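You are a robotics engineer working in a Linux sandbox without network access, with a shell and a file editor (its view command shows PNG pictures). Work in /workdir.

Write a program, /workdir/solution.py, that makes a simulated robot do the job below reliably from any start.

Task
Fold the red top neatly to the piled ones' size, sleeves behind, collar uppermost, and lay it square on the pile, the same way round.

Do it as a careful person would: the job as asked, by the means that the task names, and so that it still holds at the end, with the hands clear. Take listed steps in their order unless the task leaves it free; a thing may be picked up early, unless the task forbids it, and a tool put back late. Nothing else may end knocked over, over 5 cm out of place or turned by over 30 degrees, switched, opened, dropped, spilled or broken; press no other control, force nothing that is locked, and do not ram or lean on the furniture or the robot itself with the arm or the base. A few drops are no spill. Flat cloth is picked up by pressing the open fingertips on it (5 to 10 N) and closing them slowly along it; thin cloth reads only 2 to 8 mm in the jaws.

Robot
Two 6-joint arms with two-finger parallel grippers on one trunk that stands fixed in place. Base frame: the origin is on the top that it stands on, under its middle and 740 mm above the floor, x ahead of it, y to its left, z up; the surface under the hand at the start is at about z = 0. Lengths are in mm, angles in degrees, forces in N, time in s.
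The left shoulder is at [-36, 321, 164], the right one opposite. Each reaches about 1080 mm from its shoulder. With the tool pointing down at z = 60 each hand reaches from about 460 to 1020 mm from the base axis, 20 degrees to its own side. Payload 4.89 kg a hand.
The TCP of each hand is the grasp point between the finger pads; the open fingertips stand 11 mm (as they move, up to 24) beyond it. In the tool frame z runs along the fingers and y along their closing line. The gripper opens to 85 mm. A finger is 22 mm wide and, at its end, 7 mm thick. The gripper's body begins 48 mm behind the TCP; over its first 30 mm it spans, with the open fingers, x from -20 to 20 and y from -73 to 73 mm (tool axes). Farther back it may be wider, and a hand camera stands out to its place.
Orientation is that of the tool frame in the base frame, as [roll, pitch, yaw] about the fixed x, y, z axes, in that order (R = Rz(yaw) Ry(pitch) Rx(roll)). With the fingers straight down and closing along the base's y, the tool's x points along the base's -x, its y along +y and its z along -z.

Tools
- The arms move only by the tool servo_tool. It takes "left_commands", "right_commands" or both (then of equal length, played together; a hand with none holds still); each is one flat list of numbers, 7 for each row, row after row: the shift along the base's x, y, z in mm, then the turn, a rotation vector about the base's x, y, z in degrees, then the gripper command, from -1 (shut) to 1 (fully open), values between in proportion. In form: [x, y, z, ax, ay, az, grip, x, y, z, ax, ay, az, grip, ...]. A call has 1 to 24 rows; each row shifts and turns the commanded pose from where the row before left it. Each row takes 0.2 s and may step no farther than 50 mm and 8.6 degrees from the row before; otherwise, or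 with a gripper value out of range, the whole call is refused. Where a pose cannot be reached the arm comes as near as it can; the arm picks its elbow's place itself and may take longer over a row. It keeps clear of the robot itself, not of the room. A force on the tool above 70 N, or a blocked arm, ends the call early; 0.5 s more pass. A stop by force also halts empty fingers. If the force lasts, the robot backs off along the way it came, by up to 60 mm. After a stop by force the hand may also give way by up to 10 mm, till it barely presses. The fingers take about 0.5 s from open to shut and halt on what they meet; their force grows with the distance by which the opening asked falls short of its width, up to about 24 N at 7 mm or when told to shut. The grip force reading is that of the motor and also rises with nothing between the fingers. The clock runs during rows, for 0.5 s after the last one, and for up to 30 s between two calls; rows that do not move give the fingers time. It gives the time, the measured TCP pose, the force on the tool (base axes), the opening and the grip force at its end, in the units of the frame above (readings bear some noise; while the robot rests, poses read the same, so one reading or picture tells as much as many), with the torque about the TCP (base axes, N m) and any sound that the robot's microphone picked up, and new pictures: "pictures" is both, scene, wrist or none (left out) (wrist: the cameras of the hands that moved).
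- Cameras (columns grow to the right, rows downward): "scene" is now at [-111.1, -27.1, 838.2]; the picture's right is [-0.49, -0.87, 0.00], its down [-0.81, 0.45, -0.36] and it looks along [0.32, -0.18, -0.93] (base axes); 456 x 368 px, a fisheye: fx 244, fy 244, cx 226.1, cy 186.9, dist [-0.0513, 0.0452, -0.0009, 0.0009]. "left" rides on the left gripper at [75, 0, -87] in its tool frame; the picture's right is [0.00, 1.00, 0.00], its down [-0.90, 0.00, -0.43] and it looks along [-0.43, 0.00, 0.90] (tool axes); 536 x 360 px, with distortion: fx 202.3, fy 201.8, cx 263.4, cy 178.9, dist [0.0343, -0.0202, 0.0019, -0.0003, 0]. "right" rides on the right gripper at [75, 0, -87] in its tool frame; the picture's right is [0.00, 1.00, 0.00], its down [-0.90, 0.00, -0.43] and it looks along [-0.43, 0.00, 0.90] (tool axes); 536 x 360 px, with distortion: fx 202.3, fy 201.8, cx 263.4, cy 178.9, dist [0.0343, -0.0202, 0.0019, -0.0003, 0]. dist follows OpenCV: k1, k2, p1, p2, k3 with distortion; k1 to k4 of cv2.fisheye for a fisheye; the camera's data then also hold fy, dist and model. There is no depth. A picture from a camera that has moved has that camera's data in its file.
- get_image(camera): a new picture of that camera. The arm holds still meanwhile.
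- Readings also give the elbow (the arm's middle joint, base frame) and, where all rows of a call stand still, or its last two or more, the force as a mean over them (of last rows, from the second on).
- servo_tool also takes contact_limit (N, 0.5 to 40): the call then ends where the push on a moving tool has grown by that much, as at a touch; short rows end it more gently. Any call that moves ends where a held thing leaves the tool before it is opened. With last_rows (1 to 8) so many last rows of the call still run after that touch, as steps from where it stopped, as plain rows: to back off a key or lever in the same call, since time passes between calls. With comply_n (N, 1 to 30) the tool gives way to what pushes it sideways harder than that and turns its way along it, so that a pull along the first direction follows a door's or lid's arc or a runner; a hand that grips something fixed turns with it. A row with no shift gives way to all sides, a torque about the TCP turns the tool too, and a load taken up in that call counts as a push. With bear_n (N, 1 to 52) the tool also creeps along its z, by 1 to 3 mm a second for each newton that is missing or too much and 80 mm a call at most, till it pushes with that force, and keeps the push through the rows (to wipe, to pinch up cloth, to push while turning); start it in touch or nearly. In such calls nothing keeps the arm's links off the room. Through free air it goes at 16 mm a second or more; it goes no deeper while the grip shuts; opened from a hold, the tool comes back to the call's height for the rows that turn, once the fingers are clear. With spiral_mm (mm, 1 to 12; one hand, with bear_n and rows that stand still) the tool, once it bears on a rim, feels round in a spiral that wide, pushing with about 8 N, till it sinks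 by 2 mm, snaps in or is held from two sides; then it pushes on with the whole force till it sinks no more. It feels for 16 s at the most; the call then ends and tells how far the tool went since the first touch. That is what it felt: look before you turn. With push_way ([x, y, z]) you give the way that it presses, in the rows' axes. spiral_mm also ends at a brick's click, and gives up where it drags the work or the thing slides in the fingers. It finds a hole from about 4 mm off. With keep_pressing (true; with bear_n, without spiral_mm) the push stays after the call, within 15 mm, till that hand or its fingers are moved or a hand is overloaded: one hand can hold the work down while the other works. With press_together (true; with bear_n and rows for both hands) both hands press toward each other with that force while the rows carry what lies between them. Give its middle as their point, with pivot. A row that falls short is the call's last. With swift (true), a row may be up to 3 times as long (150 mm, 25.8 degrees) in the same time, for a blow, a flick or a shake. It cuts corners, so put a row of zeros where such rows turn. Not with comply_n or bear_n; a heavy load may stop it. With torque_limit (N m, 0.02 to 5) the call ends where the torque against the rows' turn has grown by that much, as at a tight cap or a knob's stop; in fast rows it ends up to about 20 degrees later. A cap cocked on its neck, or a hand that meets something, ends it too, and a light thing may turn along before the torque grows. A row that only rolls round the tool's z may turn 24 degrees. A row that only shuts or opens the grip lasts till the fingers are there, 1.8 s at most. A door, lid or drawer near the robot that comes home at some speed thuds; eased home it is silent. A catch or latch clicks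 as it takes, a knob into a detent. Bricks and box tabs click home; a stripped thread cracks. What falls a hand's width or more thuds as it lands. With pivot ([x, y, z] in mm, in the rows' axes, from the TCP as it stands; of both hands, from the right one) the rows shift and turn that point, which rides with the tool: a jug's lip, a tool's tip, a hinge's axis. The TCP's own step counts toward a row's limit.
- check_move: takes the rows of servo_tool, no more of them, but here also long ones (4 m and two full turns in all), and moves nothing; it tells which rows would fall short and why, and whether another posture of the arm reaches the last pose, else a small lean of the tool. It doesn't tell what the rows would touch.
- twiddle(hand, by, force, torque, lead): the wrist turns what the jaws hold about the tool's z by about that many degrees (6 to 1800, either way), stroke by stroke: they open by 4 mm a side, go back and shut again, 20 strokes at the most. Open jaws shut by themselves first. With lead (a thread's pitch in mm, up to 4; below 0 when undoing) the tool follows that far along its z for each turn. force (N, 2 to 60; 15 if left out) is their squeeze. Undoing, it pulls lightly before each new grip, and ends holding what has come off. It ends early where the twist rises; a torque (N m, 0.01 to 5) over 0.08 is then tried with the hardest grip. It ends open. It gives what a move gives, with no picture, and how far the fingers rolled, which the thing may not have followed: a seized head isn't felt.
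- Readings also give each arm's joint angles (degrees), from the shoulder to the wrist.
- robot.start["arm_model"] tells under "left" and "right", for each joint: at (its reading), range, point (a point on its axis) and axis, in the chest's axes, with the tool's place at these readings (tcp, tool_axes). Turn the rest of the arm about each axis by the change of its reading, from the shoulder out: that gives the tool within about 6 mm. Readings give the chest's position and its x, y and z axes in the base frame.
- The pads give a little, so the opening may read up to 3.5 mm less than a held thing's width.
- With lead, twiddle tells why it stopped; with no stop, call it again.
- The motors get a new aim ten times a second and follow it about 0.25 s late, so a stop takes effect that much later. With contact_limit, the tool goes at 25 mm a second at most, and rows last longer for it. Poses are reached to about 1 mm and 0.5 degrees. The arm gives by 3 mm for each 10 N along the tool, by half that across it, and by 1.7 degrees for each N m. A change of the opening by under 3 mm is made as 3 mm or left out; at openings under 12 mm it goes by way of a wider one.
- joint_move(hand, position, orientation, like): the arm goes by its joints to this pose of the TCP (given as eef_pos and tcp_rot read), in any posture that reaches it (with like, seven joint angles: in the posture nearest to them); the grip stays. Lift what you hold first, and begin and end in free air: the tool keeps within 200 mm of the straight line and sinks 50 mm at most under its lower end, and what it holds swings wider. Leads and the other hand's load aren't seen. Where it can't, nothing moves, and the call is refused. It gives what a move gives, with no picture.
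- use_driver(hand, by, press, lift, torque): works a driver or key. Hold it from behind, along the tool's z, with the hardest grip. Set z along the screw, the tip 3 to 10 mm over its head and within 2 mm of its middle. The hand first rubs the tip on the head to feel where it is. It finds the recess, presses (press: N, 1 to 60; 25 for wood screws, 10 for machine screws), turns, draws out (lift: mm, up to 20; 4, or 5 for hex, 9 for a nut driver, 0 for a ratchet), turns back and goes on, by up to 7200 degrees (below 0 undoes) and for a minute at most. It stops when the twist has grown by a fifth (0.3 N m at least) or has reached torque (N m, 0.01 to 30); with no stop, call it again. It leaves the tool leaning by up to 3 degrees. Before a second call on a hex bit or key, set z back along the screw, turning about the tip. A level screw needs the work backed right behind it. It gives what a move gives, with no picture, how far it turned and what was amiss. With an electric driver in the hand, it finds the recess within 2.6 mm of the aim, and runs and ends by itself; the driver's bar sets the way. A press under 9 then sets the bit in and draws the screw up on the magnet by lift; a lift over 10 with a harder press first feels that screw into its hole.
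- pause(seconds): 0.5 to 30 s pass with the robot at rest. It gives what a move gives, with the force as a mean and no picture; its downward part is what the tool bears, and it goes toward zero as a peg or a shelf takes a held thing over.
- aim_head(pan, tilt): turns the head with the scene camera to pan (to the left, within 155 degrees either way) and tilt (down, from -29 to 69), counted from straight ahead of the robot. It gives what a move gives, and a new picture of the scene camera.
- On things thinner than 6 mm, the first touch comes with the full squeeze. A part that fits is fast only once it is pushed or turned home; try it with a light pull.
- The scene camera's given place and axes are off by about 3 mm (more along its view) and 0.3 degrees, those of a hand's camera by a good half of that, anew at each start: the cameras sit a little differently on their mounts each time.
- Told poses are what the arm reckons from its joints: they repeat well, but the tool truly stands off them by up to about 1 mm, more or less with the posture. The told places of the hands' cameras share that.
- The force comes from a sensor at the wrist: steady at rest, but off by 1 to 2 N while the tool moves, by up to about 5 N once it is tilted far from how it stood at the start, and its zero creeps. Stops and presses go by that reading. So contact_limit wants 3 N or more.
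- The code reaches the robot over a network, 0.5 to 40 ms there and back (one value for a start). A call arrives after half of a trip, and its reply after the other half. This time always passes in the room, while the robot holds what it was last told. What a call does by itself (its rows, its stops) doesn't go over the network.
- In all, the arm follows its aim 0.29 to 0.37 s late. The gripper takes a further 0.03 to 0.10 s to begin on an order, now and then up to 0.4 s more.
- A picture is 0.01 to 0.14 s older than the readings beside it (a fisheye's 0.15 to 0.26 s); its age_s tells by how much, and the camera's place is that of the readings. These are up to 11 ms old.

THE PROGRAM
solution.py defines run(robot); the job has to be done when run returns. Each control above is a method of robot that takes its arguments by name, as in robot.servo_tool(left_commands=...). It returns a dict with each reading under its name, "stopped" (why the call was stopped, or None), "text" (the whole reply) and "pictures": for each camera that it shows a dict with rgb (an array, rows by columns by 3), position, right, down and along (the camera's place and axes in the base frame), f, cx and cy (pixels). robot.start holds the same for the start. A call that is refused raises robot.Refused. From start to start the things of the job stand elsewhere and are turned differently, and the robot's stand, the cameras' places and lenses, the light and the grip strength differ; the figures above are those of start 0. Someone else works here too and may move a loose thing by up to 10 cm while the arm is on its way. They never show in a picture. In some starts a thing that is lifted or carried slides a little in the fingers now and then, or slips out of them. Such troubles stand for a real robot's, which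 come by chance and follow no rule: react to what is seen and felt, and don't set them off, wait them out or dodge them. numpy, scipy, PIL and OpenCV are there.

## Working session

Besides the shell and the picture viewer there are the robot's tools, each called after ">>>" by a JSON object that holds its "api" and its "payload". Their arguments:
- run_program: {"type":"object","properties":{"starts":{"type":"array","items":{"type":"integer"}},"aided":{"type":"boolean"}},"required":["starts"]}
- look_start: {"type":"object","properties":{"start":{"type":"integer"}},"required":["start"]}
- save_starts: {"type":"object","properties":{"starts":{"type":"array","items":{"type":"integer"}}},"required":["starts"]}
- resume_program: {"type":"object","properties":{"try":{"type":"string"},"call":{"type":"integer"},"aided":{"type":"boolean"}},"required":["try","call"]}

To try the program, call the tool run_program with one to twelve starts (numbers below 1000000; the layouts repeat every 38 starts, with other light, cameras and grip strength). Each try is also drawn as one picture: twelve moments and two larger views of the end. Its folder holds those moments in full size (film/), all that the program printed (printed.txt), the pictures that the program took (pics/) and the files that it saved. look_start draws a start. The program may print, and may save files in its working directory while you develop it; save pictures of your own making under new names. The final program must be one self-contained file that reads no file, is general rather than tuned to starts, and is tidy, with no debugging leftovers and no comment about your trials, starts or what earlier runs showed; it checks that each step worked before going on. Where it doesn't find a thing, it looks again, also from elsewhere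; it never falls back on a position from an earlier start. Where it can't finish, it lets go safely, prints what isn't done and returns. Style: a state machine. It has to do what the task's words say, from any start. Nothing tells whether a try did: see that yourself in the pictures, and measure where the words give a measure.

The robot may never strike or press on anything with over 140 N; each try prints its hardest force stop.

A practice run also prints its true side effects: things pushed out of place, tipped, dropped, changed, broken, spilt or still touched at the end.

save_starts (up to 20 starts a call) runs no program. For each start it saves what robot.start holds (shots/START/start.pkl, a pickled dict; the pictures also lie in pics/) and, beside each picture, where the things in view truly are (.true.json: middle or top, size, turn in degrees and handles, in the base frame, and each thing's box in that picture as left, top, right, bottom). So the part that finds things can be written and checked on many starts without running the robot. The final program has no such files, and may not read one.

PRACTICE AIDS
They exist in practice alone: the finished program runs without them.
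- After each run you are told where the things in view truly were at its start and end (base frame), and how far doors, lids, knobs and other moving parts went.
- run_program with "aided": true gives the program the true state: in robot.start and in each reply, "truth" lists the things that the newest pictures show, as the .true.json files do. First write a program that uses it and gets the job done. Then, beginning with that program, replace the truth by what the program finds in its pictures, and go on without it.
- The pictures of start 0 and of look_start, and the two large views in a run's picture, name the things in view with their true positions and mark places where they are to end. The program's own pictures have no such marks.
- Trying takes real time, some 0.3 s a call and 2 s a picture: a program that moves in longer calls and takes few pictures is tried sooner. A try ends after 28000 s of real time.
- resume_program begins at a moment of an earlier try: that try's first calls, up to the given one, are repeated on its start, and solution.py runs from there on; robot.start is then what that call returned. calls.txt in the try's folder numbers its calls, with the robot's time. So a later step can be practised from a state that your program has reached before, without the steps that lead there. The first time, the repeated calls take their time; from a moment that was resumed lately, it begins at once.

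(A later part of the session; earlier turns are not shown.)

```bash
cd /workdir; wc -l src/*; cat src/d_job.py
```

```text
   455 src/a_base.py
   290 src/b_arms.py
   347 src/c_see.py
   762 src/d_job.py
   100 src/z_dev.py
  1954 total


# ---------------------------------------------------------------- the job

HEM_GRIP, HEM_PULL = 21.0, 9.0   # from a hem corner to the middle of the pinch; how far each hand then pulls it taut
HEM_CREASE, ARMPIT_CREASE, SHOULDER_CREASE = 86.0, 82.0, 90.0  # from the middle of the body to where a side is folded
SHOULDER_GRIP, FOLD_GRIP = 65.0, 62.0  # from the middle of the body to the hands
SHOULDER_BITE, FOLD_BITE = 28.0, 39.0  # how far from its edge the cloth is pinched
LOWEST_TRAIL = 70.0
SIZE_LIMIT, STICK_OUT_LIMIT, TURN_LIMIT = 25.0, 15.0, 10.0
GAP_LIMIT = 0.17  # the share of its rectangle that a square fold may leave empty
PINCHES, SETBACKS = 3, 12
# In seconds: till when a fold near a limit is done again, a fold beyond a limit, and any new start made.
PICKY_TIME, REFOLD_TIME, GIVE_UP_TIME = 650.0, 1200.0, 1600.0


def natural_side(frame):
    """+1 if the left hand works best on the frame's left, else -1."""
    return 1 if toward(frame.heading + 90) @ toward(80) > 0 else -1


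def hem_hand(frame):
    """The hand that works best at the near end of the frame while the other works at the far end."""
    return LEFT if frame.axes[0] @ toward(80) < 0 else RIGHT


def patch(along, across, room, weight=1.0):
    """Needs of free space for a rectangle."""
    return [(a, c, room, weight) for a in np.linspace(*along, 6) for c in np.linspace(*across, 4)]


def abreast(frame, along, half, height=0.0, **details):
    """Both hands side by side, closing along the frame; the left one at `half` across it."""
    return {hand: Way(at(frame.place(along, SIDE[hand] * half), height), frame.heading + 90, **details)
            for hand in HANDS}


def edge_grip(xy, inward, width):
    """A pinch whose inner fingertip stays at `xy` while the outer one scoops up the cloth's edge."""
    slide = width / 2 * toward(inward)
    return Way(at(xy - slide, 0.5), inward + 90, LEVEL, width, slide=slide)


def end_grips(sheet, mask, frame, start, half, bite):
    """Pinches side by side at the end of the cloth that lies ahead of `start`, and how far along they shut."""
    across = np.array([SIDE[hand] * half for hand in HANDS])
    alongs = np.min([end_edge(sheet, mask, frame, start, across + off) for off in (-7, 0, 7)], 0) - bite
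    return {hand: edge_grip(frame.place(along, off), frame.heading + 180, bite + 22)
            for hand, along, off in zip(HANDS, alongs, across)}, alongs


def paired(start, moves):
    """Tracks that carry cloth between both hands, which turn with the line that joins them.

    `start` and `moves` are poses of both hands; the line never turns through the way in which the arms would cross."""
    def line(pose):
        span = pose[LEFT].point - pose[RIGHT].point
        return np.r_[(pose[LEFT].point + pose[RIGHT].point) / 2, length(span) / 2, wrap(heading(span), 80)]

    tracks = {hand: [start[hand]] for hand in HANDS}
    for before, after in zip([start, *moves], moves):
        parts = 1 + int(abs(line(after)[4] - line(before)[4]) / 25)
        for part in range(1, parts + 1):
            *middle, half, angle = line(before) + (line(after) - line(before)) * part / parts
            for hand in HANDS:
                way = after[hand] if part == parts else Way(None, 0, speed=after[hand].speed, rows=0)
                tracks[hand].append(replace(way, point=middle + at(SIDE[hand] * half * toward(angle), 0),
                                            yaw=start[hand].yaw + angle - line(start)[4]))
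    return tracks


def sweep(frame, half, steps, floor=0.0):
    """Poses of both hands, passed without a stop, from (along, height, speed)."""
    return [abreast(frame, along, half, floor + height, speed=speed, rows=0) for along, height, speed in steps]


def last_fold(far, end):
    """The arc of the shoulders from where they are held to where they are laid down."""
    return [(far + share * (end - far), height, slant, 35)
            for share, height, slant in ((0.27, 130, 90), (0.58, 135, 130), (0.86, 80, 165), (1, 28, 180))]


class Job:
    """The state machine: each state does one step, checks it and names the next."""

    def __init__(self, robot):
        self.room = Room()
        self.arms = Arms(robot, self.room)
        self.places, self.chosen = None, {}
        self.spindle = None
        self.side = 1           # of the lane, for the left hand
        self.holder = RIGHT     # the hand that took hold last
        self.hang = 0.0         # the length of cloth between the hands, or below them
        self.lead = 0.0         # how much farther up the top the left hand holds than their middle
        self.lap = 0.0          # how far from the hem the pinched shoulders are to be laid down
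        self.passes = self.misses = self.setbacks = 0
        self.bundled = False    # the cloth is folded on itself, and would stay so if it were pinched right through
        self.front = 0.0        # the greatest likeness to a front that the collar has shown
        self.open_sides = []    # of the body, still to be folded in
        self.body = self.package = None

    def time(self):
        return self.arms.reading['time_s']

    # ---- where the steps are done

    def place(self, name, *arguments, **options):
        if name not in self.chosen:
            self.chosen[name], cost = self.places.choose(*arguments, **options)
            note('place', name, self.chosen[name].origin, self.chosen[name].heading, round(cost))  #D
        return self.chosen[name]

    def trail_place(self):
        """Where the holding hand trails the cloth's free end onto the table, in sight and in reach of the other."""
        holder = self.holder
        return self.place(
            'trail ' + holder, patch((-50, 140), (-50, 50), 45) + patch((140, 300), (-50, 50), 20, 0.2),
            90 * SIDE[holder] + np.arange(-37.5, 31, 7.5),
            lambda frame: [{OTHER[holder]: Way(at(frame.place(along), height), frame.heading, LEVEL, 60)}
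                           for along, height in ((0, 0), (0, 60), (150, 0))]
            + [{holder: Way(at(frame.place(along), height), frame.heading, ANY)}
               for along, height in ((-150, 780), (380, 350), (380, 530))],
            lambda xy, angle: (length(xy - [180, -110 * SIDE[holder]]) / 70) ** 2, tries=4)

    def hem_place(self):
        """Where the hem is set down from the cuffs; the frame heads toward the hands."""
        return self.place(
            'hem', patch((-15, 130), (-145, 145), 55, 0.5) + patch((130, 240), (-240, 240), 10, 0.15),
            np.r_[150:211:10.0, -30:31:10.0],
            lambda frame: [abreast(frame, 10, 120 * natural_side(frame), lean=LEVEL, width=45),
                           abreast(frame, -60, 445 * natural_side(frame), 400),
                           abreast(frame, 120, 445 * natural_side(frame), 170),
                           abreast(frame, 210, 175 * natural_side(frame), 65)],
            lambda xy, angle: 6.0 * (toward(angle)[0] > 0))

    def lane(self):
        """Where the top is laid flat; the frame runs from the hem to the collar."""
        if 'lane' not in self.chosen:
            self.chosen['lane'] = self.choose_lane(self.side)[0]
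        return self.chosen['lane']

    def choose_lane(self, side):
        def poses(frame):
            low = hem_hand(frame)
            return [abreast(frame, 0, 125 * side, 12), abreast(frame, 20, 125 * side, 100),
                    abreast(frame, 580, 120 * side, 540), abreast(frame, 105, SHOULDER_GRIP * side, 30),
                    abreast(frame, 290, FOLD_GRIP * side, lean=LEVEL, width=60),
                    abreast(frame, BODY_LENGTH - 15, SHOULDER_GRIP * side, lean=LEVEL, width=40),
                    *({low: edge_grip(frame.place(22, 126 * edge), frame.heading - 90 * edge, 36).raised(height),
                       OTHER[low]: Way(at(frame.place(480, 130 * edge), height), frame.heading, LEVEL, 64)}
                      for edge in (1, -1) for height in (0, 60))]

        lane, cost = self.places.choose(
            patch((0, 120), (-142, 142), 25) + patch((120, BODY_LENGTH), (-165, 165), 12, 0.7)
            + patch((BODY_LENGTH, 490), (-165, 165), 22, 0.5) + patch((320, 460), (-225, 225), 0, 0.5),
            [angle for angle in np.arange(-180, 180, 7.5) if side * toward(angle + 90) @ toward(80) > 0.25],
            poses, tries=10)
        note('place lane', side, lane.origin, lane.heading, round(cost))  #D
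        return lane, cost

    # ---- looking

    def close_view(self, frame, along, across, distance, step=2.0, height=3.0, hand=RIGHT):
        """A sheet of a part of the table from a free hand's camera, filled in from the head's."""
        arms = self.arms
        middle = at(frame.place(np.mean(along), np.mean(across)), height)
        yaw = frame.heading + (0 if across[1] - across[0] > along[1] - along[0] else 90)
        views = {}
        for hand in (hand for hand in (hand, OTHER[hand]) if hand not in arms.holding):
            views[hand] = arms.view(hand, middle, distance, yaw)
            if views[hand][1] > 45:
                break
        hand = max(views, key=lambda hand: views[hand][1])
        goals = {hand: views[hand][0]}
        arms.travel(goals if arms.holding else {**goals, OTHER[hand]: arms.rest(OTHER[hand])}, 'both')
        along, across = (np.add(span, [-70 * step, 70 * step]) for span in (along, across))
        return Sheet(arms, hand, frame, along, across, step, height).filled_from(
            Sheet(arms, 'scene', frame, along, across, step, height))

    def look_at_pile(self):
        """Find the pile anew, and which way its collar points."""
        arms, room = self.arms, self.room
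        sheet = overview(arms, 42)
        if sheet.area(sheet.blue()) < 9000:
            raise Setback('the pile is not to be seen')
        frame = fit_rectangle(sheet, sheet.blue(), 0)[0]
        for distance, turn in ((270, 0), (220, 90)):
            sheet = self.close_view(frame.moved(turn=turn), (-100, 100), (-101, 101), distance, 1.0, 42)
            pile, clearness = find_pile(sheet, frame.heading)
            note('pile', pile, 1000 * clearness)  #D
            snap('pile', sheet)  #D
            if clearness > 0.012:
                room.pile = pile
                return
        raise Setback('the collar of the pile is not to be seen')

    def watch_pile(self):
        """If the head sees the pile stand out of its place, follow it and choose the places of work anew."""
        pile, sheet = self.room.pile, overview(self.arms, 42)
        seen = pile.frame.local(sheet.xy[sheet.blue() & (pile.distance(sheet.xy) < 120)])
        if len(seen) > 150:
            (low, high), half = np.percentile(seen, (1, 99), axis=0), np.array([pile.length, pile.width]) / 2
            shift = np.maximum(high - half, 0) + np.minimum(low + half, 0)
            note('   pile shift', shift)  #D
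            if length(shift) > 22:
                pile.frame = pile.frame.moved(*shift)
                note('PILE MOVED', pile)  #D
                self.places, self.chosen = Places(self.room), {}

    def flat_view(self, frame, along, half, distance):
        """A part of the top that lies in the lane."""
        sheet = self.close_view(frame, along, (-half, half), distance)
        snap('flat', sheet)  #D
        return sheet, sheet.red()

    def crease(self, side):
        """How far from the middle a side is creased, at the armpit and at the shoulder."""
        along, across = (210, 370), sorted((side * 50, side * 150))
        sheet = Sheet(self.arms, 'scene', self.body, along, across, 2, 8)
        if sheet.seen.mean() < 0.97:
            sheet = self.close_view(self.body, along, across, 270, 1.5, 8)
        edges = 56 + side_edges(sheet, sheet.red(), self.body.moved(across=56 * side), np.arange(220, 361, 10.0))[int(side < 0)]
        snap('crease', sheet if sheet.step < 2 else Sheet(self.arms, 'scene', self.body, (0, 450), (-250, 250), 2, 8))  #D
        note('   edges', sheet.step, edges)  #D
        return np.array([np.median(edges[:5]), np.median(edges[-5:])])

    # ---- states: getting ready

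    def survey(self):
        """Find the table's edges and what stands in the way of the shoulders."""
        arms, room = self.arms, self.room
        arms.park()
        for pan in (-12, 15, -40):
            arms.aim_head(pan, 69)
            room.edges = find_edges(overview(arms))
            if len(room.edges) >= 2:
                break
        else:
            raise Setback('the edges of the table are not to be seen')
        self.look_for_spindle()
        return self.clear_shoulder if room.pan_limit[LEFT] < 70 else self.choose_places

    def look_for_spindle(self):
        self.spindle = find_spindle(overview(self.arms, 15))
        self.room.pan_limit = {hand: pan_limit(hand, self.spindle) for hand in HANDS}
        note('spindle', self.spindle, self.room.pan_limit)  #D

    def clear_shoulder(self):
        """The left shoulder would knock the brush stand: slide that a little farther off, by its spindle."""
        arms = self.arms
        away = self.spindle - ARM_BASE[:2]
        shift = at(min(SHOULDER_SWEEP + 21 - length(away), 48) * away / length(away), 0)
        grip = Way(at(self.spindle - 10 * toward(-10), 41), 170.0, 40 * toward(-10), 46.0, 25)
        moved = replace(grip, point=grip.point + shift, width=0, speed=12)
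        arms.travel({LEFT: Way(at(ARM_BASE[:2] + 450 * toward(50), 330), 0.0, (0.0, 0.0), OPEN),
                     RIGHT: grip.raised(125)})
        grip, moved = (replace(way, yaw=arms.here[RIGHT].yaw) for way in (grip, moved))
        arms.run({RIGHT: [grip, replace(grip, width=0)]}, 'both')
        if 4 < arms.opening(RIGHT) < 20:
            arms.run({RIGHT: [moved]})
        opened = replace(arms.here[RIGHT], width=34, speed=48)
        arms.run({RIGHT: [opened, opened.raised(125)]})
        arms.park(pictures='scene')
        self.look_for_spindle()
        return self.choose_places

    def choose_places(self):
        """Read the pile, and see which hand will have to hold which side of the top there."""
        self.look_at_pile()
        self.places, self.chosen = Places(self.room), {}
        pile, options = self.room.pile, []
        for side in (1, -1):
            cost = sum(plan_tracks(self.room, {hand: [way] for hand, way in pose.items()}, flips=(0, 180)).cost
                       for pose in sweep(pile.frame, -FOLD_GRIP * side, ((135, 145, 48), (-63, 16, 48)), pile.height))
            if not options or cost < options[0][0]:
                lane, cramp = self.choose_lane(side)
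                options.append((cost + cramp, side, lane))
            note('side cost', side, cost)  #D
        _, self.side, self.chosen['lane'] = min(options)
        note('side', self.side)  #D
        return self.take_heap

    # ---- states: shaking out

    def take_heap(self):
        """Pinch an outlying end of the heap; of a bundle only the top layer, so that it falls open."""
< truncated lines 294-522 >
...= armpit + shift * (250 - along) / 450
            at_shoulder = shoulder + shift * (350 - along - shift / 2) / 450
            gain = np.clip(np.clip(at_shoulder + 3, at_armpit - 10, at_armpit), -5, 25)
            span = np.hypot(crease - across, start.point[2]) + gain
            plans = [(arms.plan_on({hand: [self.over_side(along + shift, crease - gain - np.sqrt(span ** 2 - high ** 2),
                                                          high, start.yaw, 22)]}), high)
                     for high in (100, 150, 200) if high < 0.8 * span]
            arms.follow(min(plans, key=lambda option: option[0].cost + option[1] / 8)[0], 'scene')
        raise Setback('a side does not follow its sleeve')

    def lay_sleeve(self):
        """Lay the sleeve across the back and down the other side, where the last pinch will hold it too."""
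        arms, side, hand = self.arms, self.open_sides[0], self.holder
        arms.park([OTHER[hand]])
        yaw = arms.here[hand].yaw
        shoulder = np.array([370, SHOULDER_CREASE, 0])
        held = at(self.body.local(arms.here[hand].point) * [1, side], arms.here[hand].point[2])
        path = np.array([(215, -85, 140), (195, -62, 115), (140, -54, 65), (90, -48, 18)]) - shoulder
        path = shoulder + path * np.minimum(length(held - shoulder) / length(path), 1)[:, None]
        plans = [(arms.plan_on({hand: [self.over_side(*point, yaw - side * share * turn, 32, rows=0)
                                       for point, share in zip(path, (0, 0.4, 0.8, 1))]}), turn) for turn in (55, 0)]
        arms.follow(min(plans, key=lambda option: option[0].cost - option[1] / 20)[0])
        arms.release([hand], 50, ((0, 30), (40, 90)), self.body.axes[0])
        return self.fold_corner

    def fold_corner(self):
        """Lay that side's corner of the hem over too, back on the line of the hem, which straightens the crease."""
        arms, body, side = self.arms, self.body, self.open_sides[0]
        sheet, mask = self.flat_view(body, (-10, 170), 170, 330)
        outline = body.local(sheet.outline(mask)) * [1, side]
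        tip = outline[(outline @ [-1, 1] - 1e3 * (outline[:, 0] > 130)).argmax()]
        if tip[0] > 130:
            raise Setback('the hem is not to be seen')
        edge = np.median(side_edges(sheet, mask, body, tip[0] + np.arange(12, 37, 6.0))[int(side < 0)])
        hem = min(np.median(end_edge(sheet, mask, body, 120, np.arange(-60, 61, 10.0), -1)), 5)
        reach = np.hypot(edge, max(tip[0] - hem, 0))
        note('corner', side, tip, edge, 'hem', hem)  #D
        if reach > HEM_CREASE + 14:
            grip = edge_grip(body.place(tip[0] + 20, side * (edge - 22)), body.heading - 90 * side, 36)
            flap, along = max(reach - 22 - HEM_CREASE, 12), hem + 20
            track = [grip, self.over_side(tip[0] + 20, edge - 22, 14, grip.yaw, 60, rows=0),
                     self.over_side(along, HEM_CREASE - flap / 5, flap + 25, grip.yaw, 40, rows=0),
                     self.over_side(along + 5, HEM_CREASE - flap - 12, 12, grip.yaw, 30, liked=-30 * side * body.axes[1])]
            plan = arms.pinch_for(({hand: track}, 0) for hand in HANDS)
            arms.follow(plan)
            arms.release(plan.ways, 22, ((25, 32), (40, 110)), -side * body.axes[1])
        del self.open_sides[0]
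        return self.take_cuff if self.open_sides else self.take_shoulders

    def by_shoulders(self, frame, half, steps):
        """Tracks from (along, height, slant of the cloth, speed); the hand that holds farther up the top keeps that lead."""
        return {hand: [Way(at(frame.place(along + SIDE[hand] * self.lead * toward(slant)[0], SIDE[hand] * self.side * half),
                              height + SIDE[hand] * self.lead * toward(slant)[1]),
                           wrap(frame.heading + 90, self.arms.here[hand].yaw, 180) if self.arms.holding else frame.heading + 270,
                           speed=speed, rows=int(slant == 50), liked=-20 * frame.axes[0] if slant == 180 else None)
                       for along, height, slant, speed in steps] for hand in HANDS}

    def take_shoulders(self):
        """Draw the top by its shoulders to where the hands have room for the last fold."""
        arms, pile, body = self.arms, self.room.pile, self.body
        sheet = self.close_view(body, (0, 420), (-130, 130), 350, 1.5)
        mask = sheet.red()
        snap('strip', sheet)  #D
        left, right = side_edges(sheet, mask, body, np.arange(40, 361, 10.0))
        note('sides', left[::2], right[::2], 'true neck', _T['truth'] and body.local(_T['truth']['neck']))  #D
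        if not (pile.width - 43 < np.median(left + right) < pile.width + 12 and max(left + right) < pile.width + SIZE_LIMIT
                and 66 < min(*left[:-5], *right[:-5]) and max(*left, *right) < 126):
            raise Setback('the sides are not folded in as they should be')
        half = np.clip(min(left[-1], right[-1]) - 14, 54, SHOULDER_GRIP)
        grips, alongs = end_grips(sheet, mask, body, 300, self.side * half, SHOULDER_BITE + 8 * self.misses)
        self.lead, self.lap = (alongs[0] - alongs[1]) / 2, BODY_LENGTH - 31 - alongs.mean()
        self.hang = alongs.mean() - np.median(end_edge(sheet, mask, body, 100, np.arange(-80, 81, 10.0), -1))
        note('   shoulders', half, alongs, 'hang', self.hang)  #D
        options = []
        for far in (470, 440, 410, 380):
            steps = [(alongs.mean() + 5, 20, 0, 20), (far, 110, 50, 30), *last_fold(far, far + 30 - self.hang + self.lap)]
            options.append(({hand: [grips[hand], *ways] for hand, ways in self.by_shoulders(body, half, steps).items()},
                            (470 - far) / 5))
        arms.follow(arms.pinch_for(options).to_first_stop())
        return self.fold_in_half

    def fold_in_half(self):
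        """Pull the collar taut, and lay it on the middle of the hem."""
        arms, body = self.arms, self.body
        apart = self.side * body.axes[1]
        slack = arms.tension(apart)
        for _ in range(3):
            arms.run({hand: [replace(way, point=way.point + at(4 * SIDE[hand] * apart, 0))] for hand, way in arms.here.items()})
            note('   pull', arms.tension(apart) - slack)  #D
            if arms.tension(apart) - slack > 1.2:
                break
        held = np.array([body.local(arms.here[hand].point) for hand in HANDS])
        far, half = held[:, 0].mean(), np.ptp(held[:, 1]) / 2
        sheet = Sheet(arms, 'scene', body, (-60, 340), (-200, 200), 2, 8)
        mask, expected = sheet.red(), far + 30 - self.hang
        snap('drawn', sheet)  #D
        left, right = side_edges(sheet, mask, body, expected + np.arange(35, 146, 10.0))
        near, middle = np.median((left - right).reshape(2, -1), 1) / 2
        lower = body.moved(expected)
        if 165 < np.median(left + right) < 235:
            lower = body.moved(expected + 90, (near + middle) / 2, np.clip(heading([60, middle - near]), -8, 8)).moved(-90)
        hem = np.median(end_edge(sheet, mask, lower, 70, np.arange(-70, 71, 10.0), -1))
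        lower = lower.moved(hem if abs(hem) < 35 else 5)
        note('drawn', far, 'lower', body.local(lower.origin), lower.heading - body.heading, 'hem', hem, 'width', np.median(left + right))  #D
        arms.carry(self.by_shoulders(lower, half, last_fold(lower.local(body.place(far))[0], self.lap)))
        arms.release(HANDS, 24, ((14, 8), (24, 40), (24, 90)), -lower.axes[0])
        self.package, self.bundled = lower.moved(98), True
        return self.lay_on_pile

    def measure(self, sheet, near):
        """The frame and size of the folded top, and its flaws as shares of their limits."""
        pile = self.room.pile
        mask = sheet.red()
        if sheet.area(mask) < 20000:
            raise Setback('the folded top is not to be seen')
        frame, size, stick_out = fit_rectangle(sheet, mask, near)
        note('package', frame.heading - near, *size, 'out', stick_out, 'pile', pile.length, pile.width)  #D
        return frame, size, {'its size': max(abs(size - [pile.length, pile.width])) / SIZE_LIMIT,
                             'what sticks out': stick_out / STICK_OUT_LIMIT,
                             'its squareness': (1 - sheet.area(mask) / size.prod()) / GAP_LIMIT}

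    def judge(self, flaws):
        """Have an untidy top folded anew while there is time; else tell its worst flaw, if that is beyond its limit."""
        worst = max(flaws, key=flaws.get)
        note('   flaws', np.array([100 * share for share in flaws.values()]))  #D
        if flaws[worst] > (0.75 if self.time() < PICKY_TIME else 1) and self.time() < REFOLD_TIME:
            raise Setback(f'not neat enough: {worst} is at {flaws[worst]:.0%} of the limit')
        return worst if flaws[worst] > 1 else None

    def lay_on_pile(self):
        """Carry the folded top by its fold, and lay it on the pile from the collar's end on."""
        arms = self.arms
        arms.park(pictures='scene')
        self.look_at_pile()
        pile = self.room.pile
        sheet = self.close_view(self.package, (-115, 115), (-116, 116), 380, 1.0, 16)
        snap('package', sheet)  #D
        package, size, flaws = self.measure(sheet, self.package.heading)
        note('   at', self.package.local(package.origin))  #D
        self.judge(flaws)
        grips, alongs = end_grips(sheet, sheet.red(), package, 0, self.side * FOLD_GRIP, FOLD_BITE)
        start, across, hang, end = alongs.mean(), self.side * (FOLD_GRIP + 2), size[0] - 52, size[0] / 4 + 24

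        def over_pile():
            return abreast(pile.frame.moved(turn=180), -135, across, pile.height + hang + 35, speed=40)

        def lay_down():
            goal = pile.frame.moved(turn=180)
            return [abreast(goal, -135, across, pile.height + hang - 15, speed=25, rows=3),
                    *sweep(goal, across, ((-65, hang - 25, 22), (0, hang - 58, 22), (end - 25, 58, 22)), pile.height),
                    abreast(goal, end, across, pile.height + 16, speed=22, rows=0, liked=40 * goal.axes[0])]

        lift = sweep(package, across, ((start - 5, 60, 30), (start - 50, hang - 10, 35), (start - 40, hang + 85, 40)))
        arms.follow(arms.pinch_for([(paired(grips, [*lift, over_pile(), *lay_down()]), 0)]).to_first_stop(), 'scene')
        self.watch_pile()
        arms.carry({hand: ways[1:] for hand, ways in paired(arms.here, [over_pile(), *lay_down()]).items()})
        arms.release(HANDS, 32, ((20, 5), (40, 12), (45, 90)), -pile.frame.axes[0])
        return self.verify

    def verify(self):
        """Measure the top as it lies on the pile. An arm whose shoulder would swing into it stays over it."""
        pile = self.room.pile
        near = [hand for hand in HANDS if pile.distance(ARM_BASE[:2] * [1, SIDE[hand]]) < SHOULDER_SWEEP]
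        sheet = self.close_view(pile.frame, (-110, 110), (-111, 111), 380, 1.0, pile.height + 16, *near)
        snap('final', sheet)  #D
        self.arms.park([hand for hand in HANDS if hand not in near])
        frame, size, flaws = self.measure(sheet, pile.frame.heading)
        astray = max(abs(pile.frame.local(frame.origin)) + abs(size - [pile.length, pile.width]) / 2)
        uncovered = 2 * sheet.step * ndimage.distance_transform_edt(sheet.blue()).max()
        note('FINAL', pile.frame.local(frame.origin), 'astray', astray, uncovered, 'true neck', _T['truth'] and frame.local(_T['truth']['neck']))  #D
        flaw = self.judge({**flaws, 'its place on the pile': max(astray, uncovered) / SIZE_LIMIT,
                           'its turn on the pile': abs(frame.heading - pile.frame.heading) / TURN_LIMIT})
        print(f'Not done: the top lies on the pile, but {flaw} is beyond the limit.' if flaw else 'Done.',
              f'It measures {size[0]:.0f} by {size[1]:.0f} mm and the pile {pile.length:.0f} by {pile.width:.0f} mm;',
              f'the edges lie within {astray:.0f} mm, and {flaws["what sticks out"] * STICK_OUT_LIMIT:.0f} mm stick out.')
        return None

    # ---- states: after a setback

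    def let_go(self):
        """Put down whatever the hands hold, on the open table if it was lifted."""
        arms = self.arms
        try:
            if len(arms.holding) == 1 and self.places:
                self.holder, = arms.holding
                arms.park([OTHER[self.holder]])
                self.trail(self.trail_place(), 160)
            elif arms.holding and max(arms.here[hand].point[2] for hand in arms.holding) > 100:
                self.bring_over_table(self.trail_place().place(120), 0.3)
                arms.carry({hand: [arms.here[hand].raised(min(160 - arms.here[hand].point[2], -1), lean=ANY, speed=90)]
                            for hand in arms.holding})
        except Setback as trouble:
            print(f'let_go: {trouble}')
        arms.play({hand: [replace(arms.here[hand], width=max(arms.here[hand].width, 50))] for hand in HANDS})

    def clear_hands(self):
        for hand in (*HANDS, LEFT):
            self.arms.retreat(hand)

    def hang_again(self):
        """Go on from a hand that still holds the cloth."""
        if self.holder not in self.arms.holding:
            self.holder = OTHER[self.holder]
        self.passes = 0 if self.passes < 2 else 1
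        return self.hand_over

    def start_over(self):
        self.let_go()
        self.clear_hands()
        return self.take_heap if self.places else self.survey

    def give_up(self):
        self.let_go()
        self.clear_hands()
        print('Not done: the top is not folded on the pile.')
        return None

    def recover(self, state, trouble):
        """The state that follows a setback."""
        undisturbed = isinstance(trouble, Miss) or isinstance(trouble, NoRoom) and not self.arms.holding
        self.misses = (self.misses + 1) % PINCHES if undisturbed else 0
        if self.misses:
            if isinstance(trouble, NoRoom):
                self.clear_hands()
            return state
        self.setbacks += 1
        if self.setbacks > SETBACKS + 2:
            print('Not done: the top is not folded on the pile.')
            return None
        if self.setbacks > SETBACKS or self.time() > GIVE_UP_TIME:
            return self.give_up
        stuck = state == self.hand_over and not isinstance(trouble, Slip)
        return self.hang_again if self.arms.holding and not stuck else self.start_over

    def run(self):
        state = self.survey
        while state is not None:
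            note('STATE', state.__name__); keep(self, state)  #D
            try:
                state, self.misses = state(), 0
            except (Setback, ValueError, IndexError) as trouble:  # the last two: a picture that makes no sense
                if not isinstance(trouble, Setback): note(traceback.format_exc())  #D
                print(f'{state.__name__}: {trouble}')
                state = self.recover(state, trouble)


def run(robot):
    Job(robot).run()
```

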